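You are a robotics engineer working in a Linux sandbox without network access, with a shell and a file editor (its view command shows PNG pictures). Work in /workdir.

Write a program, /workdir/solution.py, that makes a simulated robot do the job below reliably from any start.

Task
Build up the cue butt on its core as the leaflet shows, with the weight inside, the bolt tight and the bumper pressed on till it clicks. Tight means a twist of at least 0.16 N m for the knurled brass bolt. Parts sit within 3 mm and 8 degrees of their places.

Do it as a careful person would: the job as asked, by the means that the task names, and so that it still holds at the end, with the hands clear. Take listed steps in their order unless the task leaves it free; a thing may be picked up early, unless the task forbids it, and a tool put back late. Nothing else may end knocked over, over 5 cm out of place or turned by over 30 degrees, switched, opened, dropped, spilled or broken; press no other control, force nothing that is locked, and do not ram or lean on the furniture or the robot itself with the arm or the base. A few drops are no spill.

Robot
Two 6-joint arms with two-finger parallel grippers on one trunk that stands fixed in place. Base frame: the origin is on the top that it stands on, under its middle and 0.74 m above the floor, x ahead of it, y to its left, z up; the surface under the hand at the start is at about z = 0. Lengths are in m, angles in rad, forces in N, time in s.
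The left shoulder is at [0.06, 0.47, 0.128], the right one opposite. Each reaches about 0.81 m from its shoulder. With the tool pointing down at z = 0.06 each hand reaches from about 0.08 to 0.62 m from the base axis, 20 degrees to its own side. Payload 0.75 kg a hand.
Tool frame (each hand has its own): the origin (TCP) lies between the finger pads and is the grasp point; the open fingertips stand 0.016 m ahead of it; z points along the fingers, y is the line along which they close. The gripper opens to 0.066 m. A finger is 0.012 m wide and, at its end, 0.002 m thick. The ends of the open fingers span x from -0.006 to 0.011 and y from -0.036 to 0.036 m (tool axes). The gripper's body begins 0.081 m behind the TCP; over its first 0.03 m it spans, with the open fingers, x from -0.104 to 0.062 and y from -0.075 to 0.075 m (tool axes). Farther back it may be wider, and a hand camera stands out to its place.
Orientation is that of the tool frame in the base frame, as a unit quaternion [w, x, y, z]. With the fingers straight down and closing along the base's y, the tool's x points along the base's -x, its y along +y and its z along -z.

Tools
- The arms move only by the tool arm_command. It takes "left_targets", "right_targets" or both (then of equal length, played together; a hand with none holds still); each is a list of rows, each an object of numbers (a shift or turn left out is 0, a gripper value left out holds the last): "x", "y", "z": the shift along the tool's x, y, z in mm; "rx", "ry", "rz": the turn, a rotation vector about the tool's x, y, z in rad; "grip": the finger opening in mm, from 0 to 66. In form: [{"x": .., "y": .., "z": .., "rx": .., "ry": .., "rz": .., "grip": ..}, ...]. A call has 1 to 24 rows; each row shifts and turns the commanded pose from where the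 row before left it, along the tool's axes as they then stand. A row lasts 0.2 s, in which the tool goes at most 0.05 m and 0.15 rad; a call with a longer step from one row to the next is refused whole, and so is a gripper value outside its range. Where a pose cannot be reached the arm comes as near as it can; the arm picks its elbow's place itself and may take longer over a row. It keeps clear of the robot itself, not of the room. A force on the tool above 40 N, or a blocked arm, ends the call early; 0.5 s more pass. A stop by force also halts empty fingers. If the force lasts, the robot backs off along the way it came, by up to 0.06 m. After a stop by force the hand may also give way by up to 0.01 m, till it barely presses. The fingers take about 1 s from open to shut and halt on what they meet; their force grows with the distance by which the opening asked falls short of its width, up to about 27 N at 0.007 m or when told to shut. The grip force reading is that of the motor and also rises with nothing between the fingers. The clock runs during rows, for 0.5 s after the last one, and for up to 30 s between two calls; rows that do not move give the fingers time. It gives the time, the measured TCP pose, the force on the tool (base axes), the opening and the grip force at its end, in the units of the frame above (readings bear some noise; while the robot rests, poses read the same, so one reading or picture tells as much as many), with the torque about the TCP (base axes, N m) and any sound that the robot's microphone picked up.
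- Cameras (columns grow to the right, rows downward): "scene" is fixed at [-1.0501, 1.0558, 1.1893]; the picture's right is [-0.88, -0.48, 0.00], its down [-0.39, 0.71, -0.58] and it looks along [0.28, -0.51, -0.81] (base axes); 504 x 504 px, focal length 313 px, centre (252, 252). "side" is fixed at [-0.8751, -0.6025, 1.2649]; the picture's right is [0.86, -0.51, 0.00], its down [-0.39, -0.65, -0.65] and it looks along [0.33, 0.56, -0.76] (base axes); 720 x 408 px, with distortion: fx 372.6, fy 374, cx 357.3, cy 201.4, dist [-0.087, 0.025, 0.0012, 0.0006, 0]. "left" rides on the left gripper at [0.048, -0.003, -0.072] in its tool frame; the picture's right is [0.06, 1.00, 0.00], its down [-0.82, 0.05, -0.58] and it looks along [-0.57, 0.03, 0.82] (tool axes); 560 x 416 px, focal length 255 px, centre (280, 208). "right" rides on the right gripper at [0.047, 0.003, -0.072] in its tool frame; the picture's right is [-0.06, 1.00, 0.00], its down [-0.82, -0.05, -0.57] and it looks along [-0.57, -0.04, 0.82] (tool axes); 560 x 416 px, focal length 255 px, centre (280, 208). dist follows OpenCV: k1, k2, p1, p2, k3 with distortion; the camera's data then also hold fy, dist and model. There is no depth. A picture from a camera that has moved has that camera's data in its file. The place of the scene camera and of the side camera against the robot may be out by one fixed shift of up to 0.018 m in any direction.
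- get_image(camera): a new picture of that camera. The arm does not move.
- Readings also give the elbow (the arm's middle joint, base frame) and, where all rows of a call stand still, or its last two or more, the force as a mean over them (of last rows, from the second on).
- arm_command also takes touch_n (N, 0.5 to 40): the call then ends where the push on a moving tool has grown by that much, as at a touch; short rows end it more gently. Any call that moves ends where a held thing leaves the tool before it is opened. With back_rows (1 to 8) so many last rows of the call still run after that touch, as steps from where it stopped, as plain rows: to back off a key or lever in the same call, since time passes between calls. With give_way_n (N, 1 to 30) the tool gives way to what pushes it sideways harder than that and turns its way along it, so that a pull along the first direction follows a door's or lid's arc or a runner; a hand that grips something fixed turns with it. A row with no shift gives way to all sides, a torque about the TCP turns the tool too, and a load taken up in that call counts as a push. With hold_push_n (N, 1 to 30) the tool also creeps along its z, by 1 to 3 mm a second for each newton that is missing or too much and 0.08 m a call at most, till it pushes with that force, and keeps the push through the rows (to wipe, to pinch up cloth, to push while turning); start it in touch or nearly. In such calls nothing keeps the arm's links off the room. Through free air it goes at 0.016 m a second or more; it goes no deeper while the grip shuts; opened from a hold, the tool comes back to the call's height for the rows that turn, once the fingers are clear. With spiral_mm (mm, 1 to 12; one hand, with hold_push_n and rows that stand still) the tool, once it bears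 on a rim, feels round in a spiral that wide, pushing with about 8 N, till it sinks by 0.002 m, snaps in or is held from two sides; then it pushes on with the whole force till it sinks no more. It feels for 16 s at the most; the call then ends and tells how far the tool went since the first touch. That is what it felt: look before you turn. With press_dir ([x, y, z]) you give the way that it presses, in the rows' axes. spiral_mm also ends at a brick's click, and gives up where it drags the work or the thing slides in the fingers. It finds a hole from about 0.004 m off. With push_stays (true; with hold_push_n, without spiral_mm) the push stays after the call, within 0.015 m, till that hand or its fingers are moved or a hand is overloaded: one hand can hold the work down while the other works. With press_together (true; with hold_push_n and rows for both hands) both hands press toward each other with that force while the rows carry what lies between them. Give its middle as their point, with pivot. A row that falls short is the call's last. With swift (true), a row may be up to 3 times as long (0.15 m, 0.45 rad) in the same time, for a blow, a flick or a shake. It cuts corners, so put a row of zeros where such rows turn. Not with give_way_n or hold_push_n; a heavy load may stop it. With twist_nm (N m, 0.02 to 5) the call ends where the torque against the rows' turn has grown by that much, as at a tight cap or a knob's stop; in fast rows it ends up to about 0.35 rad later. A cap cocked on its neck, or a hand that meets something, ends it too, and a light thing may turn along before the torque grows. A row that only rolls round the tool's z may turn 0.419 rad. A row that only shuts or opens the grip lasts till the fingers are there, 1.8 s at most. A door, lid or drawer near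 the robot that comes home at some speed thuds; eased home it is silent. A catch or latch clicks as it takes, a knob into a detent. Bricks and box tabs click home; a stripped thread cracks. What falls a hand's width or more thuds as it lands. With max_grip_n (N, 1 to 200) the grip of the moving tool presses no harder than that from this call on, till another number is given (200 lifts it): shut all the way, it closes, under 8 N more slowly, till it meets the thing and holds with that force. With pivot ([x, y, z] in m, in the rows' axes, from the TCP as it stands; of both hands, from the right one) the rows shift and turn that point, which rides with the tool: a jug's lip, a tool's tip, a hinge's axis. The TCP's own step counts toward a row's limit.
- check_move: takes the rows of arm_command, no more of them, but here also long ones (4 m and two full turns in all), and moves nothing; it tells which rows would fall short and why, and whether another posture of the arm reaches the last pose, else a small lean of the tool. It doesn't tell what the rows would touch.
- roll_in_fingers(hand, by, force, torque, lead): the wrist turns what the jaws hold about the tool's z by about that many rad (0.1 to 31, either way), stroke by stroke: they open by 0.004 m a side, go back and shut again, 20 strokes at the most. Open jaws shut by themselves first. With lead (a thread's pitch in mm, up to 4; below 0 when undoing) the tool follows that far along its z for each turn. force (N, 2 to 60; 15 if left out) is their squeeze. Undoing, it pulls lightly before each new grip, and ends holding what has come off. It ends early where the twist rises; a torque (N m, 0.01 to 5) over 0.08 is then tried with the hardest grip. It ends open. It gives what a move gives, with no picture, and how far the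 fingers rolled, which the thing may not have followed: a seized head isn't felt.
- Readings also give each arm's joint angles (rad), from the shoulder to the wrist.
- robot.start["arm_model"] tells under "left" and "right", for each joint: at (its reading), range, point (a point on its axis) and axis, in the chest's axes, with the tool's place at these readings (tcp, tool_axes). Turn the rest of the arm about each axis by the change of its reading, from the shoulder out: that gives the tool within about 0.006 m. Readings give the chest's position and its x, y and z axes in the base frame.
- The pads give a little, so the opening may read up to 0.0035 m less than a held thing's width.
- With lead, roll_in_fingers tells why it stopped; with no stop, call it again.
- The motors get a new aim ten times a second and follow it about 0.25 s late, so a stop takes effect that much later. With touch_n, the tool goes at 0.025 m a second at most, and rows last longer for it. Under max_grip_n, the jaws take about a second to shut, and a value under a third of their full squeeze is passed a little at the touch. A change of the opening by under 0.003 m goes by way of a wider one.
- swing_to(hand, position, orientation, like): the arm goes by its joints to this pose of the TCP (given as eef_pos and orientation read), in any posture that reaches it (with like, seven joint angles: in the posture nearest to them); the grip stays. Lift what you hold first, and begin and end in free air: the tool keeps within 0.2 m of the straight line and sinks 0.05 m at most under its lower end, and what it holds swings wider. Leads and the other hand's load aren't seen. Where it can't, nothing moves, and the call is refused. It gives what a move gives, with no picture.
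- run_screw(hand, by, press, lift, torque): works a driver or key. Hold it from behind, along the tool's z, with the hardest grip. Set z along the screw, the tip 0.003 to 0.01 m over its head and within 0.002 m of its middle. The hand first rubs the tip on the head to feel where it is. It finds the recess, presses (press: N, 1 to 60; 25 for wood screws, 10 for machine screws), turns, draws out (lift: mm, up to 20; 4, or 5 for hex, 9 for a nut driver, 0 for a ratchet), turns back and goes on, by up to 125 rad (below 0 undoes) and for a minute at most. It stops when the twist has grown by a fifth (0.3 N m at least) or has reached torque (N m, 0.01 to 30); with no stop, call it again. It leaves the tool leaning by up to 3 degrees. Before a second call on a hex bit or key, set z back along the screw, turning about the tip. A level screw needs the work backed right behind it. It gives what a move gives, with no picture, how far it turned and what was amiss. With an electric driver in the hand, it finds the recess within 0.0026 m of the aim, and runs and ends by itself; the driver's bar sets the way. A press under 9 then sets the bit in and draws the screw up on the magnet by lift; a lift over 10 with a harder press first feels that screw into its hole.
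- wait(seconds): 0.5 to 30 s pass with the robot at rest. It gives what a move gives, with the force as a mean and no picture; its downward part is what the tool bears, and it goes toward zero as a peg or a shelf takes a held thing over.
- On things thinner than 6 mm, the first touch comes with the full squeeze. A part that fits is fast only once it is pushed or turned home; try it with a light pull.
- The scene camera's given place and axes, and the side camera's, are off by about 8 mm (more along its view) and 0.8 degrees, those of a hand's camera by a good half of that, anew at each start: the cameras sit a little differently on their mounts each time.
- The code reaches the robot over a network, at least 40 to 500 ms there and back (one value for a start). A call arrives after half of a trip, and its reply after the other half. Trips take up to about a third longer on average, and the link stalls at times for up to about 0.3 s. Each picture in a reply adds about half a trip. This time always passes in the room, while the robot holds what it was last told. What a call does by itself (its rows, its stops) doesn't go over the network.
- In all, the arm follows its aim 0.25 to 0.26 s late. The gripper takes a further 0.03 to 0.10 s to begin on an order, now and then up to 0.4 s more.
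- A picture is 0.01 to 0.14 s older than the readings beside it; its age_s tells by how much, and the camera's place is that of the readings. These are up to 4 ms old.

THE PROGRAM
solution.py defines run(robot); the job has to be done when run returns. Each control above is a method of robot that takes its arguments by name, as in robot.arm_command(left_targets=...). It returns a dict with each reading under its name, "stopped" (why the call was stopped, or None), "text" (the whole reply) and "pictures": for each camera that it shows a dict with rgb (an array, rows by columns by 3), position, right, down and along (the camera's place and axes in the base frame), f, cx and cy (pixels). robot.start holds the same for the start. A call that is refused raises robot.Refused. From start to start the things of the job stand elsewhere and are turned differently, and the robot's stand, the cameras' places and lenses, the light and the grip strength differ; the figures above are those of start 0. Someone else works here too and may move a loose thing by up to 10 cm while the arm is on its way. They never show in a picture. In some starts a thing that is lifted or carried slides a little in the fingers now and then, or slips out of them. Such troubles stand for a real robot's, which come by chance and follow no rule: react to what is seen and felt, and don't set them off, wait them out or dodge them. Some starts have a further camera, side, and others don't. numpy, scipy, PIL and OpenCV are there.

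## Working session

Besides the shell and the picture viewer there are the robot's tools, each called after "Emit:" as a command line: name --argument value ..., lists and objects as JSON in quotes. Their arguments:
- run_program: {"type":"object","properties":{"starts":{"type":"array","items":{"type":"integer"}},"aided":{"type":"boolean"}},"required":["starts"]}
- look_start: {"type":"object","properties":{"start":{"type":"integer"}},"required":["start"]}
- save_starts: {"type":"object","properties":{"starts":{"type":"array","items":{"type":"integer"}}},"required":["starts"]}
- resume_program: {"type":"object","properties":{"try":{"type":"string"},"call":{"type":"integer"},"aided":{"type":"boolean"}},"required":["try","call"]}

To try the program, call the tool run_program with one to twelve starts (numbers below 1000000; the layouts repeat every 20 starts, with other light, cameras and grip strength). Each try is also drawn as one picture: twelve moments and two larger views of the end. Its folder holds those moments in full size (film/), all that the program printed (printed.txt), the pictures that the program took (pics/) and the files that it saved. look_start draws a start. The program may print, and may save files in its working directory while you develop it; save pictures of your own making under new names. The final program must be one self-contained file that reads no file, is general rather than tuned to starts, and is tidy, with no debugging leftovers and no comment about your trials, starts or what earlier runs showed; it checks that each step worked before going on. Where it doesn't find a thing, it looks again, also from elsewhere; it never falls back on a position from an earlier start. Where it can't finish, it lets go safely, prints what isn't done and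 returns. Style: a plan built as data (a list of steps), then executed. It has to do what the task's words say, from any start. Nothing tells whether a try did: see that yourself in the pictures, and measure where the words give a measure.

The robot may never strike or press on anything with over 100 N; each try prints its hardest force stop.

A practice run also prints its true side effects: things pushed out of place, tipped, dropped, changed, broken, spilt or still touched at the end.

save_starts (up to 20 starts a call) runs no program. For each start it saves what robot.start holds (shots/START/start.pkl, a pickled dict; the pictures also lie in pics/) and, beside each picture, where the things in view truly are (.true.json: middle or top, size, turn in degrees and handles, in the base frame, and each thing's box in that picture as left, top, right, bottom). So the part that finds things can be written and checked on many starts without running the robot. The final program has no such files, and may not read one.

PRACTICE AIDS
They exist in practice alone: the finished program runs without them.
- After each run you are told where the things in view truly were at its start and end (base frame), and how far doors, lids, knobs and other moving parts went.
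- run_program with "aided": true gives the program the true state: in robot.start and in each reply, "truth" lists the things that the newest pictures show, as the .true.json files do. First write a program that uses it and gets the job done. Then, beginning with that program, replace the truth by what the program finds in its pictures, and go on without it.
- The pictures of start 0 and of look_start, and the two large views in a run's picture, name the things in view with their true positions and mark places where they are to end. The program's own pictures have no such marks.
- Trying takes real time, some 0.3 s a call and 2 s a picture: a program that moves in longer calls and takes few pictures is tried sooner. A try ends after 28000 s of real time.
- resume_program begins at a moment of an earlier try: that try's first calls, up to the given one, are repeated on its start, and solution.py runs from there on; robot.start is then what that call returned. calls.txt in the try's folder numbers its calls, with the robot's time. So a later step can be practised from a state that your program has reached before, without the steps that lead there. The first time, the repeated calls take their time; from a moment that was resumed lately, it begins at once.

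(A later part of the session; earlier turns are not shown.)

```bash
cd /workdir; cat src/30_view.py src/40_calibrate.py src/60_fit.py
```

```text
# ------------------------------------------------------------------------------------- pictures

# Edges of one finger that the hand's camera sees, from the tip back; y counts from the pad outward.
FINGER_EDGES = MM * np.array(
    [
        [[7.71, 1.57, 15.92], [12.67, 12.46, -8.8]],  # the outer edge on the camera's side
        [[6.94, 0.0, 16.08], [-2.09, -0.12, 15.83]],  # the tip
        [[-2.09, -0.12, 15.83], [-11.06, 2.4, -8.8]],  # the inner edge on the far side
    ]
)
TONES = np.array([[1 / 3, 1 / 3, 1 / 3], [1, -1, 0], [0, 1, -1]], np.float32).T


def finger_edges(width):
    """Ends of those edges for both fingers, in the tool's frame."""
    return np.array([(FINGER_EDGES + Y * width / 2) * [1, side, 1] for side in (1, -1)])


def along_edges(ends, count):
    """Points and tangents along straight edges, given by their ends."""
    ends = np.reshape(ends, (-1, 1, 2, 3))
    span = ends[:, :, 1] - ends[:, :, 0]
    points = ends[:, :, 0] + np.linspace(0.1, 0.9, count)[:, None] * span
    return points.reshape(-1, 3), np.broadcast_to(unit(span), points.shape).reshape(-1, 3)


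def sample(image, pixels):
    """Values of an image at these (column, row) places."""
    flat = np.reshape(pixels, (-1, 2)).astype(np.float32)
    padded = np.resize(flat, (len(flat) // 1024 + 1, 1024, 2)) if len(flat) else np.zeros((1, 1, 2), np.float32)
    values = cv2.remap(image, padded, None, cv2.INTER_LINEAR, borderMode=cv2.BORDER_REPLICATE)
    return values.reshape(-1, *image.shape[2:])[: len(flat)].reshape(np.shape(pixels)[:-1] + image.shape[2:])


class View:
    """A picture from a hand's camera, with the hand's place at that moment."""

    def __init__(self, arm, picture):
        self.arm, self.width, self.read_joints = arm, arm.width, arm.read_joints
        self.rgb = cv2.GaussianBlur(picture["rgb"].astype(np.float32), (0, 0), 0.6)
        self.focal = picture["f"]
        self.middle = np.array([picture["cx"], picture["cy"]]) - 0.5
        self.refresh(arm.load)

    def refresh(self, load=None):
        """Apply the arm's present calibration, and mark what the fingers and their load leave clear."""
        self.edge_maps = None, None
        self.hand = self.arm.pose_at(self.read_joints + self.arm.offset)
        self.camera = self.hand @ self.arm.mount
        self.eye = self.camera[:3, 3]
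        covered = np.zeros(self.rgb.shape[:2], np.uint8)
        for outer, tip, inner in self.project(finger_edges(self.width), self.arm.mount):
            knuckle = outer[0] + 100 * unit(outer[1] - outer[0])
            side = np.array([900 * np.sign(knuckle[0] - outer[0, 0]), 0])
            root = inner[0] + 600 * unit(inner[1] - inner[0])
            corners = [outer[0], tip[0], tip[1], root, root + side, knuckle + side, knuckle]
            cv2.fillPoly(covered, [np.round(corners).astype(np.int32)], 1)
        if load:
            self.fill(covered, load.moved(self.hand).skin(16), 1)
        covered[[0, -1]] = covered[:, [0, -1]] = 1
        self.clear = 1 - cv2.dilate(covered, np.ones((7, 7))).astype(np.float32)

    def project(self, points, camera=None):
        camera = self.camera if camera is None else camera
        local = (points - camera[:3, 3]) @ camera[:3, :3]
        return self.focal * local[..., :2] / np.maximum(local[..., 2:], 1e-4) + self.middle

    def shows(self, points):
        return sample(self.clear, self.project(points)) > 0.5

    def fill(self, mask, points, value, margin=0):
        """Paint the convex outline of these points into a mask."""
        depth = (points - self.eye) @ self.camera[:3, 2] - 0.02
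        near, far = points[depth <= 0], points[depth > 0]
        share = depth[depth <= 0, None] / (depth[depth <= 0, None] - depth[depth > 0])
        points = np.vstack([far, (near[:, None] + share[..., None] * (far - near[:, None])).reshape(-1, 3)])
        if len(far):
            hull = cv2.convexHull(np.round(self.project(points)).astype(np.int32))
            cv2.fillConvexPoly(mask, hull, value)
            if margin:
                cv2.polylines(mask, [hull], True, value, 2 * margin + 1)

    def tones(self, rgb):
        """Brightness, redness and yellowness of colours, against those of the board's wood."""
        return (np.log(rgb + 5) - self.arm.wood) @ TONES

    def normals(self, points, tangents, camera=None):
        along = unit(self.project(points + 1e-4 * tangents, camera) - self.project(points, camera))
        return along[..., ::-1] * [1, -1]

    def find_edges(self, points, tangents, reach, camera=None):
        """For each point of an outline: the picture's nearest good edge, its normal and its contrast."""
        pixels, normals = self.project(points, camera), self.normals(points, tangents, camera)
        steps = np.arange(-reach - 1, reach + 1.01, 0.5)
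        lines = pixels[:, None] + steps[:, None] * normals[:, None]
        sideways = (normals[:, ::-1] * [1, -1])[:, None]
        strip = sample(self.rgb, np.array([lines - sideways, lines, lines + sideways])).mean(axis=0)
        slope = length(strip[:, 2:] - strip[:, :-2])
        before, here, after = slope[:, :-2], slope[:, 1:-1], slope[:, 2:]
        merit = np.sqrt(here) * ((here >= before) & (here > after)) * np.exp(-0.5 * (steps[2:-2] / reach) ** 2)
        best = np.arange(len(points)), merit.argmax(axis=1)
        bend = np.minimum(before[best] - 2 * here[best] + after[best], -1e-6)
        offsets = steps[2:-2][best[1]] + np.clip(0.25 * (before[best] - after[best]) / bend, -0.25, 0.25)
        return pixels + offsets[:, None] * normals, normals, here[best] * (merit[best] > 0)

    def edges(self, blur):
        """For each of eight directions, how plain an edge that faces it is near each pixel."""
        if self.edge_maps[0] != blur:
            soft = cv2.GaussianBlur(self.rgb, (0, 0), 0.4 * blur)
            gx, gy = (cv2.Sobel(soft, cv2.CV_32F, k, 1 - k, scale=max(1, 0.6 * blur) / 8) for k in (1, 0))
            xx, xy, yy = dot(gx, gx), dot(gx, gy), dot(gy, gy)
            maps = []
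            for c, s, _ in np.float32(heading(np.arange(8) * np.pi / 8)):
                facing = np.maximum(c * c * xx + 2 * c * s * xy + s * s * yy, 0)
                plain = np.tanh(np.maximum(np.sqrt(facing) - 2.5, 0) / 8) * (facing / (xx + yy + 1e-6)) ** 2
                plain = cv2.dilate(plain, np.ones((3, 3)), iterations=round(0.6 * blur))
                maps.append(np.where(self.clear, cv2.GaussianBlur(plain, (0, 0), 0.6 * blur), 0.3))
            self.edge_maps = blur, np.float16(maps)
        return self.edge_maps[1]


def trust(contrast):
    """How much an edge of this contrast counts, from 0 to 1."""
    return np.clip((contrast - 4) / 10, 0, 1)


# ---------------------------------------------------------------------------------- calibration

BOARD_HALF = np.array([0.095, 0.27])
BOARD_TOP, PEDESTAL_TOP = 9 * MM, 17 * MM
DARK, BLUISH, REDDISH = np.array([[-0.33, -0.33, -0.33], [-1, 0, 1], [1.5, -1.5, 0]])  # of log colours
MARKS = {"black ring": DARK, "checked ring": DARK, "red ring": REDDISH, "blue ring": BLUISH}
# The rings as they are laid out on the board, with x and y from its middle.
BOARD_RINGS = [
    Thing(kind, Place(np.array([x, y, PEDESTAL_TOP])))
    for kind, x, y in [
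        ("black ring", -0.050, 0.115),
        ("black ring", -0.050, -0.115),
        ("black ring", 0.015, 0.115),
        ("black ring", 0.015, -0.115),
        ("checked ring", -0.050, 0.178),
        ("checked ring", -0.050, -0.178),
        ("red ring", 0.015, 0.178),
        ("blue ring", -0.030, 0.241),
    ]
]
RING_MIDDLES = np.array([ring.middle for ring in BOARD_RINGS])
BOARD_LABEL = np.array([[x, y, BOARD_TOP] for x in (-0.094, -0.075) for y in (0.145, 0.26)])


def level_frame(x, y, yaw):
    return frame(about(2, yaw), np.stack([x, y, np.zeros(np.shape(x))], axis=-1))


def calibrate_mount(view):
    """Find where the camera sits against the fingers, from their outline in a picture; True if that fits."""
    arm = view.arm
    points, tangents = along_edges(finger_edges(view.width), 12)
    dark = cv2.GaussianBlur(np.clip((75 - view.rgb.max(axis=2)) / 30, 0, 1), (0, 0), 1)
    rim = cv2.GaussianBlur(np.hypot(*np.gradient(dark)), (0, 0), 1.5)
    shifts = MM * np.mgrid[-12:13, -12:13, -14:15:2].reshape(3, -1).T
    score = sample(rim, view.project(points - shifts[:, None], arm.given_mount)).sum(axis=1)
    values = np.r_[shifts[score.argmax()], np.zeros(3)]
    spread = np.repeat([0.02, 0.01], 3)

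    def mount(values):
        return shifted(frame(rotation(values[3:]) @ arm.given_mount[:3, :3], arm.given_mount[:3, 3]), values[:3])

    for reach in (5, 3, 2, 1.5):
        found, normals, contrast = view.find_edges(points, tangents, reach, mount(values))

        def misses(v):
            return np.r_[dot(view.project(points, mount(v)) - found, normals) * trust(contrast), v / spread]

        result = least_squares(misses, values, loss="soft_l1", f_scale=0.3, x_scale=MM)
        values = result.x
    arm.mount = mount(values)
    note('mount', np.mean((np.abs(result.fun[:-6]) < 0.6) * trust(contrast)), values[:3] / MM)  #dbg
    return np.mean((np.abs(result.fun[:-6]) < 0.6) * trust(contrast)) > 0.5


@dataclass(frozen=True, eq=False)
class Spotting:
    """Which of the board's rings a view shows, at which pixels, and the board's rough x, y and yaw."""

    view: View
    numbers: list
    pixels: np.ndarray
    board: np.ndarray


def spot_rings(view, near=None):
    """Match the board's pattern of rings to a picture, anywhere or near a known place."""
    cell, corner, shape = 2.5 * MM, np.array([-0.15, -0.55]), (300, 440)
    ground = np.dstack([*(np.indices(shape) * cell + corner[:, None, None]), np.full(shape, RING_MIDDLES[0, 2])])
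    colours = np.log(sample(view.rgb, view.project(ground)) + 10)
    usable = cv2.erode(np.float32(view.shows(ground) & (length(ground - view.eye) < 0.62)), np.ones((17, 17)))
    radius = cell * np.hypot(*np.mgrid[-10:11, -10:11])
    band, rest = np.abs(radius - 12.5 * MM) < 3 * MM, np.abs(radius - 22 * MM) < 3 * MM
    band, rest = (cv2.filter2D(colours, -1, kernel / kernel.sum()) for kernel in (band, rest))
    stands_out = (band - rest) * (usable * (rest @ BLUISH < -0.24) * (rest @ REDDISH < 0.3))[..., None]
    likeness = [np.float32(stands_out @ MARKS[ring.kind]) for ring in BOARD_RINGS]
    boards = np.mgrid[0.05:0.45:0.005, -0.25:0.25:0.005, -0.3:0.31:0.05].reshape(3, -1)
    if near is not None:
        boards = boards[:, length((boards.T - near) * [1, 1, 0.5]) < 0.07]
    cells = (apply(level_frame(*boards), RING_MIDDLES)[..., :2] - corner) / cell
    lenient = [cv2.blur(cv2.dilate(np.clip(like, 0, 0.45), np.ones((5, 5))), (5, 5)) for like in likeness]
    best = sum(sample(like, cells[:, k, ::-1]) for k, like in enumerate(lenient)).argmax()
    numbers, pixels = [], []
    for k, like in enumerate(likeness):
        like = like * (length(np.moveaxis(np.indices(shape), 0, -1) - cells[best, k]) < 7)
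        if like.max() > 0.2:
            numbers.append(k)
            pixels.append(view.project(ground[np.unravel_index(like.argmax(), shape)]))
    return Spotting(view, numbers, np.array(pixels), boards[:, best])


def board_outline(eye):
    """Points and tangents of the board's and its rings' outlines, in the board's frame."""
    corners = np.c_[BOARD_HALF * [[-1, -1], [1, -1], [1, 1], [-1, 1]], np.full(4, BOARD_TOP)]
    points, tangents = along_edges(np.stack([corners, np.roll(corners, 1, axis=0)], axis=1), 30)
    sharp = dot(np.cross(Z, tangents), eye - points) < 0  # the side under the edge does not show
    parts = [(points, tangents * sharp[:, None])]
    outward = heading(np.arange(20) * np.pi / 10)
    for ring in BOARD_RINGS:
        points = ring.place.foot + RING_RADIUS * outward
        points[:, 2] += ring.shape.height * (dot(outward, eye - points) < 0)
        parts.append((points, np.cross(Z, outward)))
    return map(np.vstack, zip(*parts))


def calibrate(arms, views, spotted):
    """Find the arms' joint offsets and the board's frame from pictures of the board."""
    if any(sum(spotting.view.arm is arm for spotting in spotted) < 2 for arm in arms):
        raise Setback("the board was not seen well enough")
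    values = np.r_[np.median([spotting.board for spotting in spotted], axis=0), np.zeros(12 * len(arms))]
    spread = np.tile(np.r_[np.array([2, 1.5, 1.5, 4, 2, 3]) * DEG, [1.5 * MM] * 3, [0.5 * DEG] * 3], len(arms))

    def cameras(values):
        """Each picture's camera in the board's frame."""
        for arm, own in zip(arms, values[3:].reshape(-1, 12)):
            arm.offset, arm.slack = own[:6], nudge(own[6:])
        to_board = inverse(level_frame(*values[:3]))
        return {view: to_board @ view.arm.pose_at(view.read_joints + view.arm.offset) @ view.arm.mount for view in views}

    def adjust(values, misses, scale):
        def total(v):
            return np.concatenate([*misses(cameras(v)), v[3:] / spread * scale / 2])

        def soften(squares):
            """Cauchy's loss for the pictures, plain squares for the prior."""
            plain = np.arange(len(squares)) >= len(squares) - len(spread)
            fall = np.where(plain, 1, 1 / (1 + squares))
            return np.array([np.where(plain, squares, np.log1p(squares)), fall, 0 * fall])

        return least_squares(total, values, loss=soften, f_scale=scale, x_scale=0.01, max_nfev=12).x

    def ring_misses(at):
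        return [(s.view.project(RING_MIDDLES[s.numbers], at[s.view]) - s.pixels).ravel() for s in spotted]

    for scale in (12, 5, 2):
        values = adjust(values, ring_misses, scale)
    for reach in (5, 3, 2.5):
        edges = []
        for view, camera in cameras(values).items():
            points, tangents = board_outline(camera[:3, 3])
            found, normals, contrast = view.find_edges(points, tangents, reach, camera)
            weights = trust(contrast) * sample(view.clear, view.project(points, camera))
            edges.append((view, points, found, normals * weights[:, None] * 0.4))
        values = adjust(values, lambda at: [dot(v.project(p, at[v]) - f, n) for v, p, f, n in edges], reach / 8)
    cameras(values)
    board = level_frame(*values[:3])
    for view in views:
        view.refresh()
    for arm in arms:
        own = [spotting for spotting in spotted if spotting.view.arm is arm]
        shares = [agreement(BOARD_RINGS[k].moved(board), s.view)[0] for s in own for k in s.numbers]
        note("calibrated", arm.side, len(own), np.median(shares), arm.offset / DEG, arm.slack[:3, 3] / MM)  #dbg
        if np.median(shares) < 0.35:
            raise Setback(f"the {arm.side} hand's pictures of the board do not agree")
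    calibrate_colours(arms, views, board)
    return board


def calibrate_colours(arms, views, board):
    wood = apply(board, np.c_[np.mgrid[-8:9, -26:27].reshape(2, -1).T / 100, np.full(17 * 53, BOARD_TOP)])
    for arm in arms:
        colours = [sample(view.rgb, view.project(wood[view.shows(wood)])) for view in views if view.arm is arm]
        arm.wood = np.log(np.median(np.vstack(colours), axis=0) + 5)


# ------------------------------------------------------------------------------ measuring things


def outline(thing, view, blockers=(), framed=True):
    """Points and tangents of those of a thing's edges that a view shows, or would if it were not framed."""
    place, shape = thing.place, thing.shape
    scale = view.focal / length(thing.middle - view.eye)
    points, tangents = [], []
    for radius, height in [*shape.drums[:, :2], *shape.drums[:, ::2], *shape.rims]:
        spokes = thing.spokes(int(np.clip(1.6 * radius * scale, 8, 48)))
        points.append(place.point(height) + radius * spokes)
        tangents.append(np.cross(place.axis, spokes))
    aside = np.cross(place.axis, view.eye - place.foot)
    for radius, bottom, top in shape.drums[shape.drums[:, 0] < length(aside)]:
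        near = radius / length(aside)
        count = int(np.clip((top - bottom) * length(aside) * scale**2 / view.focal / 4, 1, 24))
        heights = bottom + (top - bottom) * (np.arange(count)[:, None] + 0.5) / count
        for side in (1, -1):
            spoke = near * unit(np.cross(aside, place.axis)) + side * np.sqrt(1 - near**2) * unit(aside)
            points.append(place.point(heights) + radius * spoke)
            tangents.append(np.tile(place.axis, (count, 1)))
    points, tangents = np.vstack(points), np.vstack(tangents)
    shown = ~thing.hides(points, view.eye, 0.2 * MM) & ((points - place.foot) @ place.axis > shape.lowest)
    if framed:
        shown &= visible(points, view, blockers, -1 * MM)
    return points[shown], tangents[shown]


def visible(points, view, blockers, shrink=0.0):
    shown = view.shows(points)
    for blocker in blockers:
        if blocker.may_hide(points, view.eye):
            shown &= ~blocker.hides(points, view.eye, shrink)
    return shown


def leeway(shifts, turns, axes=np.eye(3)):
    """How firmly a fit is tied to its first guess, from how far that may be off along and about some axes."""
    spread = np.r_[np.broadcast_to(shifts, 3) * MM, np.broadcast_to(turns, 3) * DEG]
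    both = np.kron(np.eye(2), axes)
    return both / spread**2 @ both.T


GIRTH_DOUBT = 0.15 * MM
STANDING, TUMBLED = leeway((10, 10, 1), 0.4), leeway((10, 10, 3), 12)


def fit(thing, views, stiffness, blockers=(), reaches=(6, 4, 3, 2, 1.5, 1.5)):
    """Move a thing till its outline lies on the pictures' edges.

    Light and blur make a thing look a little stouter or slimmer, so that is found along with its place.
    """
    stiffness = block_diag(stiffness, GIRTH_DOUBT**-2)
    moved = np.zeros(7)
    for reach in reaches:
        matrix, pull = stiffness, -stiffness @ moved
        for view in views:
            points, tangents = outline(thing, view, blockers)
            outward = unit(np.cross(thing.place.axis, np.cross(points - thing.middle, thing.place.axis)))
            points = points + moved[6] * outward
            found, normals, contrast = view.find_edges(points, tangents, reach)
            pixels = view.project(points + 1e-5 * np.array([0 * X, X, Y, Z])[:, None])
            slope = dot(pixels[1:] - pixels[0], normals).T / 1e-5
            slope = np.c_[slope, np.cross(points - thing.middle, slope), dot(slope, outward)]
            miss = dot(found - pixels[0], normals)
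            weights = trust(contrast) / (1 + (3 * miss / reach) ** 2) * min(1, 60 / (len(points) + 1)) / 0.5**2
            if reach < 4:  # an edge belongs to the line of the outline that is nearest to it
                apart = found[:, None] - pixels[0]
                nearest = np.where(length(apart) < 3.5, np.abs(dot(apart, normals)), np.inf).min(axis=1, initial=np.inf)
                weights = weights * (np.abs(miss) < nearest + 0.6)
            matrix, pull = matrix + slope.T * weights @ slope, pull + slope.T * weights @ miss
        step = np.linalg.solve(matrix, pull)
        moved += step
        thing = thing.shifted(step[:3]).pointed(rotation(step[3:6]) @ thing.place.axis)
    return thing


def level_grid(within, step):
    steps = step * np.arange(-round(within / step), round(within / step) + 1)
    return np.array([(x, y, 0) for x in steps for y in steps])


def edge_scores(thing, views, shifts, step):
    """Roughly how well a thing's outline meets the pictures' edges after each shift; these lie a step apart."""
    score = 0
    for view in views:
        edges = view.edges(max(1, round(0.6 * step * view.focal / length(thing.middle - view.eye))))
        points, tangents = outline(thing, view, framed=False)
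        normals = view.normals(points, tangents)
        facing = np.round(np.arctan2(normals[:, 1], normals[:, 0]) * 8 / np.pi).astype(int) % 8
        pixels = np.clip(np.round(view.project(points + shifts[:, None])).astype(int), 0, np.subtract(edges.shape[:0:-1], 1))
        score = score + (edges[facing, pixels[..., 1], pixels[..., 0]] - 0.3).sum(axis=1) / np.sqrt(len(points) + 1)
    return score


def locate(thing, views, within, stiffness, blockers=()):
    """Seek a thing on its level within some distance of where it is thought to be, then fit it."""
    step = max(within / 12, 0.7 * MM)
    shifts = level_grid(within, step)
    best = shifts[edge_scores(thing, views, shifts, step).argmax()]
    return fit(thing.shifted(best), views, stiffness, blockers, (4, 3, 2, 1.5, 1.5))


def agreement(thing, view, blockers=()):
    """The share of a thing's outline that lies on an edge of the picture, and the number of its points."""
    points, tangents = outline(thing, view, blockers)
    found, _, contrast = view.find_edges(points, tangents, 2)
    on_edge = np.exp(-0.5 * (length(found - view.project(points)) / 0.8) ** 2) * trust(contrast)
    return on_edge.sum() / (len(points) + 4), len(points)


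def coat(thing, view, blockers=()):
    """Points well inside the faces of a thing that a view shows."""
    spokes, points = thing.spokes(20), []
    for radius, bottom, top in thing.shape.drums:
        facing = spokes[dot(spokes, unit(view.eye - thing.middle)) > 0.35]
        points += [thing.place.point(bottom + share * (top - bottom)) + radius * facing for share in (0.25, 0.5, 0.75)]
        points += [thing.place.point(height) + 0.82 * radius * spokes for height in (bottom, top)]
    points = np.vstack(points)
    return points[visible(points, view, [thing], 0.2 * MM) & visible(points, view, blockers)]


def measure_load(view, blockers=()):
    """Measure how the load lies in the fingers: as it was gripped, unless it has plainly slid or swivelled."""
    arm, axes = view.arm, view.hand[:3, :3]
    view.refresh()
    grasped = arm.grasped.moved(view.hand)
    held = fit(grasped, [view], leeway((1, 0.4, 0.7), (1, 2.5, 1), axes), blockers)
    shifts = MM * np.mgrid[-8:9, 0:1, -8:13].reshape(3, -1).T @ axes.T
    guesses = []
    for swivel in DEG * np.arange(-32, 33, 8):
        guess = grasped.pointed(rotation(swivel * axes[:, 1]) @ grasped.place.axis)
        scores = edge_scores(guess, [view], shifts, 1 * MM) * (1 - 10 * length(shifts) - 0.2 * abs(swivel))
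        guesses.append((scores.max(), guess.shifted(shifts[scores.argmax()])))
    guess = max(guesses, key=lambda entry: entry[0])[1]
    slid = fit(guess, [view], leeway((1.5, 0.6, 1.5), (2, 5, 2), axes), blockers, (4, 3, 2, 1.5, 1.5))
    own = lambda t: (t.moved(inverse(view.hand)).middle - arm.grasped.middle) / MM  #dbg
    note("load", arm.grasped.middle / MM, own(held), held.moved(inverse(view.hand)).place.axis[:2] / DEG, agreement(held, view, blockers), "slid", own(slid), slid.moved(inverse(view.hand)).place.axis[:2] / DEG, agreement(slid, view, blockers), arm.width / MM, truly(held))  #dbg
    margin = 0.1 + 0.3 * angle_between(slid.place.axis, held.place.axis)
    if agreement(slid, view, blockers)[0] > max(0.4, agreement(held, view, blockers)[0] + margin):
        note("SLID")  #dbg
        held, arm.grasped = slid, slid.moved(inverse(view.hand))
    arm.load = held.moved(inverse(view.hand))
    view.refresh(arm.load)
    return held
```

```bash
cd /workdir; cat src/70_scene.py src/80_search.py
```

```text
# ---------------------------------------------------------------------------- room and clearance

LEAFLET_HALF_DEPTH, LEAFLET_HALF_WIDTH, LEAFLET_HEIGHT = 0.0965, 0.21, 0.265
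LEAFLET_FACE = unit(np.array([LEAFLET_HEIGHT, LEAFLET_HALF_DEPTH]))
MAST_POLE = np.array([[0.0, 0.0, 0.09], [-0.17, 0.0, 0.59]])
MAST_FOOT = turned((51, 0, 58), (42, 58, 120))
ARM_BASE = turned((120, 0, 12), (72, 12, 85), (62, 85, 230))
PEDESTAL = turned((12.5, 0, 8), (7.5, 8, 11))
# What stands fast on the board: the rings' pedestals and two sockets.
BOARD_STANDS = [(x, y, PEDESTAL) for x, y, _ in RING_MIDDLES]
BOARD_STANDS += [(-0.05, -0.24, turned((10, 0, 12), rims=[(6, 12)])), (0.07, -0.13, turned((10, 0, 12), rims=[(5, 12)]))]
WALL, BENCH_HALF_WIDTH = 0.36, 0.64  # beyond the middle of the board, and to either side of the robot
PARKED, CRUISE = np.array([0.28, 0.47, 0.315]), 0.21
# The hand's body as boxes in the tool's frame, each from its lowest to its highest corner.
HAND_BOXES = MM * np.array(
    [
        [[-36, -75, -115], [36, 75, -75]],
        [[-35, -35, -220], [35, 35, -115]],
        [[-106, -25, -135], [-36, 25, -81]],
        [[36, -25, -105], [64, 25, -68]],
    ]
)
# A finger's section: z, least and greatest x, thickness.
FINGER = MM * np.array([[-75, -33, 28, 40], [-9, -11.5, 13, 12.5], [16, -3, 8, 2]])


def box_points(low, high, spacing):
    counts = np.ceil((high - low) / spacing).astype(int)
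    cells = np.indices(counts + 1).reshape(3, -1).T
    return low + (high - low) * cells[np.any((cells == 0) | (cells == counts), axis=1)] / counts


BODY_POINTS = np.vstack([box_points(low, high, 25 * MM) for low, high in HAND_BOXES])


def finger_points(width):
    points = []
    for z in MM * np.array([16, 10, 3, -5, -15, -28, -42, -58]):
        low, high, thickness = (np.interp(z, FINGER[:, 0], FINGER[:, k]) for k in (1, 2, 3))
        xs = np.linspace(low, high, 3)
        points += [(x, side * (width / 2 + y), z) for x in xs for y in (0, thickness) for side in (1, -1)]
    return np.array(points)


def joint_rows(a, b):
    """Joint angles, one set a row, for going evenly from one posture to another."""
    count = int(max(np.abs(b - a).max() / 0.13, length((b - a)[:3]) / 0.085)) + 1
    return np.linspace(a, b, count + 1)[1:]


class Scene:
    """What is known of the bench, and how far a hand is from all that."""

    def __init__(self, arms):
        self.arms = arms
        self.board = self.leaflet = None  # their frames
        self.things, self.fixtures = [], []

    def furnish(self, board, leaflet):
        self.board, self.leaflet = board, leaflet
        self.fixtures = [Thing("mast", Place(np.zeros(3)), MAST_FOOT)]
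        self.fixtures += [Thing("base", Place(arm.shoulder * [1, 1, 0]), ARM_BASE) for arm in self.arms]
        self.fixtures += [Thing("stand", Place(apply(board, np.array([x, y, BOARD_TOP]))), s) for x, y, s in BOARD_STANDS]

    def find(self, kind):
        return [thing for thing in self.things if thing.kind == kind]

    def others(self, thing):
        return [other for other in self.things if other is not thing]

    @property
    def holder(self):
        return self.find("holder")[0]

    def board_distance(self, points):
        return outside(np.abs((points - self.board[:3, 3]) @ self.board[:3, :2]) - BOARD_HALF)

    def ground(self, points):
        """The height of the table, the board, a ring's pedestal or the holder's foot under these points."""
        on_pedestal = length((points[..., None, :] - apply(self.board, RING_MIDDLES))[..., :2]).min(axis=-1) < 13 * MM
        height = np.where(on_pedestal, PEDESTAL_TOP, BOARD_TOP * (self.board_distance(points) < 0))
        for holder in self.find("holder"):
            radius, _, top = holder.shape.drums[0]
            height = np.where(length((points - holder.place.foot)[..., :2]) < radius, holder.place.foot[2] + top, height)
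        return height

    def leaflet_distance(self, points):
        x, y, z = np.moveaxis(np.abs((points - self.leaflet[:3, 3]) @ self.leaflet[:3, :3]), -1, 0)
        face = (x - LEAFLET_HALF_DEPTH) * LEAFLET_FACE[0] + z * LEAFLET_FACE[1]
        return outside(np.stack([np.maximum(face, z - LEAFLET_HEIGHT), y - LEAFLET_HALF_WIDTH], axis=-1))

    def distance(self, points, skip=(), ground=True):
        """How far each point is from the nearest obstacle; good up to some centimetres."""
        nearest = distance_to_segment(points, *MAST_POLE) - 24 * MM
        if self.leaflet is None:
            return np.minimum(nearest, points[..., 2] - LEAFLET_HEIGHT)
        beyond = np.stack([points[..., 2] - BOARD_TOP, self.board_distance(points)], axis=-1)
        floor = np.minimum(points[..., 2], outside(beyond))
        walls = np.minimum(self.board[0, 3] + WALL - points[..., 0], BENCH_HALF_WIDTH - np.abs(points[..., 1]))
        nearest = np.min([nearest, walls, self.leaflet_distance(points) - 2 * MM, np.where(ground, floor, np.inf)], axis=0)
        for thing in self.things + self.fixtures:
            reach = np.hypot(thing.shape.radius, thing.shape.height / 2) + 0.04
            near = np.all(np.abs(points - thing.middle) < reach, axis=-1)
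            if thing not in skip and near.any():
                nearest[near] = np.minimum(nearest[near], thing.distance(points[near]))
        return nearest

    def clearance(self, arm, q, width=None, load=None, skip=(), low=False):
        """The least room about the arm at each of these joint angles.

        The hand's body needs more room than the fingers do, and counts as that much nearer.  In low
        work the fingers may come right down to the ground.
        """
        elbow, wrist, tool = arm.links(q)
        pose = tool @ arm.slack
        fingers = finger_points(arm.width if width is None else width)
        if load is not None:
            fingers = np.vstack([fingers, load.skin()])
        forearm = elbow[:, None] + np.linspace(0, 1.1, 9)[:, None] * (wrist - elbow)[:, None]
        points = np.concatenate([apply(pose, np.vstack([fingers, BODY_POINTS])), forearm], axis=1)
        girth = np.repeat([0, 4 * MM, 42 * MM], [len(fingers), len(BODY_POINTS), 9])
        nearest = (self.distance(points, skip, (girth > 0) | (not low)) - girth).min(axis=1)
        for holder in self.find("holder"):
            core = apply(inverse(pose), holder.place.point(holder.shape.height - 15 * MM * np.arange(5)[:, None]))
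            palm = outside(np.maximum(HAND_BOXES[:, 0] - core[..., None, :], core[..., None, :] - HAND_BOXES[:, 1]))
            nearest = np.minimum(nearest, palm.min(axis=(1, 2)) - 8 * MM)
        return nearest

    def route(self, arm, goal):
        """Joint angles, one set a row, along a free way to the goal."""
        ends = np.array([arm.joints, goal])
        end_room, end_points = self.clearance(arm, ends, load=arm.load), arm.pose_at(ends)[:, :3, 3]

        def risk(a, b):
            """A cost for passing close to things on a leg; infinite where the arm may touch them."""
            q = np.linspace(a, b, 2 * len(joint_rows(a, b)) + 2)
            gone = length(arm.pose_at(q)[:, None, :3, 3] - end_points)
            least = np.minimum((end_room - 2.5 * MM + 0.05 * gone).min(axis=1), 7 * MM)
            wanted = np.minimum((end_room - 2 * MM + 0.15 * gone).min(axis=1), 25 * MM)
            room = self.clearance(arm, q, load=arm.load)
            return 200 * np.maximum(wanted - room, 0).max() if np.all(room >= least) else np.inf

        def exits(q):
            """Places higher up, straight or else to a side, each with the risk of getting there."""
            yield q, 0
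            for height in (0.04, 0.09, 0.15, 0.22, 0.28):
                options = []
                for aside in [0 * X, *(0.045 * heading(np.arange(6) * np.pi / 3))]:
                    higher = arm.shifted_joints(q, height * Z + aside)
                    options.append((higher, risk(q, higher) + 5 * length(aside)))
                    if options[0][1] < 0.2:
                        break
                yield min(options, key=lambda option: option[1])

        def effort(way):
            """Its length; a long way should also pass high over the bench, where things may have been moved."""
            cruise = min(0.04 + length((end_points[1] - end_points[0])[:2]), CRUISE)
            too_low = np.maximum(cruise - arm.pose_at(np.array(way[1:-1]))[:, 2, 3], 0)
            return length(np.diff(way, axis=0)[:, :5]).sum() + 20 * too_low.sum()

        high = [np.r_[q[0], -0.15, 1.35, 0, 1.8, q[5]] for q in ends]
        ways = []
        for (first, out), (last, back) in product(exits(ends[0]), exits(goal)):
            for via in ([], high[:1], high[1:], high):
                way = [ends[0], first, *via, last, goal]
                ways.append((out + back + effort(way), way))
        best, best_way = np.inf, None
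        for cost, way in sorted(ways, key=lambda entry: entry[0]):
            for a, b in pairwise(way[1:-1]):
                cost += risk(a, b) if cost < best else 0
            if cost < best:
                best, best_way = cost, way
        if best_way is None:
            raise Setback(f"no free way for the {arm.side} arm")
        return np.vstack([joint_rows(a, b) for a, b in pairwise(best_way) if np.any(a != b)] or [goal])

    def travel(self, arm, pose, **options):
        """Bring a hand to a pose, with the other one out of the way."""
        for other in self.arms:
            if other is not arm:
                self.park(other)
        arm.follow(self.route(arm, arm.joints_for(pose)), **options)

    def park(self, arm):
        pose = frame(downward(0), PARKED * [1, arm.sign, 1])
        if length((arm.pose - pose)[:3, 3]) > 0.03:
            arm.follow(self.route(arm, arm.joints_for(pose)))


# ------------------------------------------------------------------------------- finding things

CELL = 3 * MM
BENCH = np.stack(np.mgrid[-0.15:0.66:CELL, -0.51:0.51:CELL, 0:1], axis=-1)[:, :, 0]  # the table, as a grid
PAPER, GREEN = np.array([-0.08, -0.18]), np.array([-0.33, -0.03])  # redness and yellowness
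# Brightness, redness, yellowness and mottling of each kind of thing, and how widely they vary.
LOOKS = {
    "black ring": ((-0.8, -0.05, -0.13, 0.05), (0.35, 0.05, 0.08, 0.08)),
    "checked ring": ((-0.35, -0.02, -0.04, 0.5), (0.3, 0.05, 0.09, 0.25)),
    "red ring": ((-0.35, 0.6, -0.12, 0.03), (0.3, 0.22, 0.08, 0.08)),
    "blue ring": ((-0.2, -0.38, -0.53, 0.03), (0.25, 0.12, 0.1, 0.08)),
    "sleeve": ((-0.42, 0.33, 0.25, 0.03), (0.33, 0.1, 0.15, 0.08)),
    "cap": ((0.2, -0.07, -0.17, 0.02), (0.22, 0.03, 0.04, 0.08)),
    "weight": ((-0.45, 0.03, -0.02, 0.07), (0.35, 0.08, 0.1, 0.1)),
    "bolt": ((-0.4, 0.04, 0.16, 0.05), (0.45, 0.07, 0.13, 0.1)),
    "bumper": ((-1.35, -0.05, -0.15, 0.05), (0.35, 0.06, 0.08, 0.08)),
}


def attitudes():
    """Directions that a loose thing's axis may have, upright first."""
    axes = []
    for tilt in np.linspace(0, np.pi, 9):
        count = max(1, round(24 * np.sin(tilt)))
        axes += list(np.cos(tilt) * Z + np.sin(tilt) * heading(2 * np.pi * np.arange(count) / count))
    return axes


def likeness(view, chroma, tolerance):
    return np.exp(-0.5 * (length(view.tones(view.rgb)[..., 1:] - chroma) / tolerance) ** 2).astype(np.float32)


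def find_leaflet(views):
    """The leaflet's frame: the one that has paper just inside its front face and none just outside."""
    papers = [cv2.GaussianBlur((2 * likeness(view, PAPER, 0.06) - 1) * view.clear, (0, 0), 2) for view in views]
    best, span = np.array([0.52, 0.0, 0.0]), np.array([0.2, 0.3, 0.5])
    for band in (0.03, 0.012, 0.005):
        rises, sides = np.linspace(0.1, 0.9, 6), np.linspace(-0.19, 0.19, 12)
        inside = [(band / 0.28, y) for y in sides] + [(k, s * (LEAFLET_HALF_WIDTH - band)) for k in rises for s in (1, -1)]
        outside = [(k, s * (LEAFLET_HALF_WIDTH + band)) for k in rises for s in (1, -1)]
        points = [(LEAFLET_HALF_DEPTH * (k - 1), y, LEAFLET_HEIGHT * k) for k, y in inside + outside]
        points += [(-LEAFLET_HALF_DEPTH - band, y, 0) for y in sides]
        tried = best + span * np.mgrid[-1:1:17j, -1:1:17j, -1:1:13j].reshape(3, -1).T
        points = apply(level_frame(*tried.T), np.array(points))
        paper = sum(sample(paper, view.project(points)) for paper, view in zip(papers, views))
        score = paper[:, : len(inside)].sum(axis=1) - paper[:, len(inside) :].sum(axis=1)
        best, span = tried[score.argmax()], span * 0.22
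    if np.maximum(paper[score.argmax(), : len(inside)], 0).sum() < 8:
        raise Setback("the leaflet was not seen")
    return level_frame(*best)


def bare_ground(scene, view, things):
    """For each pixel: 1 if it should show the table, 2 the board, 3 the holder's foot, 0 something else that is known."""
    ground = np.ones(view.clear.shape, np.uint8)
    corners = np.array([[-1, -1, 0], [1, -1, 0], [1, 1, 0], [-1, 1, 0]])
    bottom = corners * [*BOARD_HALF, 0]
    view.fill(ground, apply(scene.board, np.vstack([bottom, bottom + BOARD_TOP * Z])), 0, 2)
    view.fill(ground, apply(scene.board, corners * [*(BOARD_HALF - 3 * MM), 0] + BOARD_TOP * Z), 2)
    view.fill(ground, apply(scene.board, BOARD_LABEL), 0, 1)
    ridge = np.array([[0, s * LEAFLET_HALF_WIDTH, LEAFLET_HEIGHT] for s in (1, -1)])
    view.fill(ground, apply(scene.leaflet, np.vstack([corners * [LEAFLET_HALF_DEPTH, LEAFLET_HALF_WIDTH, 0], ridge])), 0, 3)
    view.fill(ground, np.vstack([end + 0.027 * corners for end in MAST_POLE]), 0)
    for thing in sorted([*things, *scene.fixtures], key=lambda thing: thing.kind != "holder"):
        for k, (radius, *heights) in enumerate(thing.shape.drums):
            view.fill(ground, np.vstack([thing.place.point(h) + radius * thing.spokes(24) for h in heights]), 0, 2)
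            if thing.kind == "holder" and k == 0:
                view.fill(ground, thing.place.point(heights[1]) + (radius - 5 * MM) * thing.spokes(24), 3)
    return ground * (view.clear > 0)


def oddness(view, ground):
    """How unlike the ground round it each pixel of the ground is, and whether there is such plain ground."""
    tones = view.tones(cv2.GaussianBlur(view.rgb, (0, 0), 0.7)).astype(np.float32) * np.float32([0.25, 1, 1])
    odd, plain = np.zeros(ground.shape, np.float32), np.zeros(ground.shape, np.float32)
    for label, chroma in ((1, [0.13, 0.09]), (2, [0, 0]), (3, GREEN)):
        region = np.float32(ground == label)
        weights = region * (length(tones[..., 1:] - chroma) < 0.13)
        for _ in range(2):
            total = cv2.blur(weights, (45, 45))
            unlike = length(tones - cv2.blur(tones * weights[..., None], (45, 45)) / (total[..., None] + 1e-6))
            weights = np.float32(region * (unlike < 0.07))
        odd += region * np.minimum(unlike, 0.25)
        plain += region * (total > 0.3 * cv2.blur(region, (45, 45)))
    return odd, plain


def from_above(views, maps, weights, height):
    """A weighted mean, over the views, of maps of their pixels, on the bench's grid at some height."""
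    total = count = 0
    for view, values, weight in zip(views, maps, weights):
        pixels = view.project(BENCH + height * Z)
        weight = sample(weight, pixels) * np.minimum(0.3 / length(BENCH - view.eye), 1.3) ** 4
        total, count = total + weight * sample(values, pixels), count + weight
    return np.float32(total / (count + 0.1))


def find_holder(scene, views, shape=None):
    """Find the holder by its green foot, then measure it."""
    usable = [np.float32(bare_ground(scene, view, []) > 0) for view in views]
    green = from_above(views, [likeness(view, GREEN, 0.1) for view in views], usable, 0.02)
    green = cv2.GaussianBlur(green, (0, 0), 0.03 / CELL)
    if green.max() > 0.15:
        spot = BENCH[np.unravel_index(green.argmax(), green.shape)]
        views = best_views(views, spot, [], 5)
        _, holder = max(match(scene, Thing("holder", Place(spot), shape), [Z], views), key=lambda found: found[0])
        holder = fit(holder, views, STANDING)
        if max(agreement(holder, view)[0] for view in views) > 0.4:
            return holder
    raise Setback("the holder was not seen")


def without_streaks(strength):
    """A map less whatever runs on in a line for longer than any part does: edges and long shadows."""
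    widened, streaks = cv2.dilate(strength, np.ones((3, 3))), 0
    for end in np.round(14 * heading(np.arange(20) * np.pi / 20)[:, :2]).astype(int):
        line = cv2.line(np.zeros((29, 29), np.uint8), (14 - end).tolist(), (14 + end).tolist(), 1)
        streaks = np.maximum(streaks, cv2.morphologyEx(widened, cv2.MORPH_OPEN, line))
    return strength - streaks


def odd_spots(scene, views):
    """Places where something unknown seems to be, plainest first."""
    maps, usable = zip(*(oddness(view, bare_ground(scene, view, scene.things)) for view in views))
    maps = [np.log(cv2.GaussianBlur(odd, (0, 0), 1) / 0.05 + 0.3) for odd in maps]
    heights = np.array([7, 18, 29, 40]) * MM
    layers = [from_above(views, maps, usable, height) for height in heights]
    layers = np.array([without_streaks(cv2.GaussianBlur(layer, (0, 0), 0.8)) for layer in layers])
    strength, spots = layers.max(axis=0), []
    while strength.max() > 0.15 and len(spots) < 40:
        cell = np.unravel_index(strength.argmax(), strength.shape)
        spots.append(BENCH[cell] + Z * heights[layers[:, cell[0], cell[1]].argmax()])
        strength[length(BENCH - BENCH[cell]) < 0.024] = 0
    return spots


def best_views(views, point, blockers, count=3):
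    """The nearest few views that show a point and what is close about it."""
    about_it = point + 0.014 * np.array([X, -X, Y, -Y, Z, 0 * Z])
    shown = [(visible(about_it, view, blockers).mean(), view) for view in views]
    shown.sort(key=lambda entry: length(point - entry[1].eye) / (entry[0] + 0.01) ** 2)
    return [view for share, view in shown[:count] if share > 0.45]


def match(scene, thing, axes, views, within=0.024):
    """For each direction of its axis: the best place for a thing near where it is, and a rough score."""
    grid = level_grid(within, within / 10)
    for axis in axes:
        model = thing.pointed(axis)
        skin = model.skin(16)
        lowest = skin[skin[:, 2] < skin[:, 2].min() + 0.5 * MM].mean(axis=0)
        shifts = grid + Z * (scene.ground(lowest + grid) - lowest[2])[:, None]
        scores = edge_scores(model, views, shifts, within / 10)
        yield scores.max(), model.shifted(shifts[scores.argmax()])


def colour_misfit(thing, view, blockers=()):
    """How many times its usual spread a thing's colour is off, in this view."""
    tones = view.tones(sample(view.rgb, view.project(coat(thing, view, blockers))))
    if len(tones) < 6:
        return 1.5
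    usual, spread = LOOKS[thing.kind]
    return length((np.r_[np.median(tones, axis=0), np.median(np.abs(np.diff(tones[:, 0])))] - usual) / spread)


def merit(thing, views, blockers=()):
    """How sure it is that the thing is there: from 0.25 up it is likely, 0.6 is as good as it gets."""
    shares, counts = np.array([agreement(thing, view, blockers) for view in views]).T
    misfits = np.array([colour_misfit(thing, view, blockers) for view in views])
    return np.average(shares - 0.1 * np.clip(misfits - 1.5, 0, 6), weights=counts + 1e-6)


def is_level(thing):
    return abs(thing.place.axis[2]) > 0.99


def right_way_round(cup, views):
    """A cup, turned end over end if its end faces tell so: its bottom is evenly shaded, its mouth is not."""
    votes = 0
    for view in views:
        facing = dot(unit(view.eye - cup.middle), cup.place.axis)
        face = cup.place.point(cup.shape.height * (facing > 0)) + MM * np.array([3, 7, 11])[:, None, None] * cup.spokes(24)
        if view.shows(face).all():
            shading = np.ptp(np.percentile(view.tones(sample(view.rgb, view.project(face)))[..., 0], [4, 96]))
            note("cup", facing, shading)  #dbg
            votes += facing * np.clip(0.75 - shading, -0.3, 0.3)
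    return cup if votes >= 0 else cup.pointed(-cup.place.axis)


def weight_shows(view, top):
    """Whether steel is seen down the bore where the weight should be; the bare wall is yellower than the rim."""
    grid = level_grid(4.2 * MM, 0.6 * MM)
    mouth = top + grid[length(grid) < 4.3 * MM]
    rays = (mouth - view.eye) / (view.eye[2] - top[2])
    at_weight, at_bottom = (length((mouth + depth * rays - top)[:, :2]) for depth in (15 * MM, 55 * MM))
    face, rim = mouth[(at_weight < 4 * MM) & (at_bottom > 6.5 * MM)], top + 6.6 * MM * heading(TURNS)
    if len(face) < 5:
        return False
    yellowness = [np.median(view.tones(sample(view.rgb, view.project(points)))[:, 2]) for points in (face, rim)]
    note("bore", len(face), angle_between(view.eye - top, Z) / DEG, yellowness[0] - yellowness[1], rel_truth("weight"))  #dbg
    return yellowness[0] < yellowness[1] + 0.17


def identify(scene, spot, kinds, views, within=0.024):
    """The thing of one of these kinds that best explains what the views show near a spot, and its merit."""
    best, blockers = (-np.inf, -np.inf, None), scene.things
    for kind in kinds:
        thing = Thing(kind, Place(spot - Z * SHAPES[kind].height / 2))
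        axes = [axis for axis in attitudes() if axis[2] > -0.01 or kind == "bolt"]
        upright, *others = match(scene, thing, axes, views, within)
        for _, guess in [upright, *sorted(others, key=lambda found: -found[0])[:5]]:
            level = is_level(guess)
            guess = fit(guess, views, STANDING if level else TUMBLED, blockers)
            worth = merit(guess, views, blockers)
            size = sum(agreement(guess, view, blockers)[1] for view in views)
            best = max(best, ((worth - 0.15 + 0.05 * level) * np.sqrt(size), worth, guess), key=lambda entry: entry[0])
    return best[2], best[1]
```

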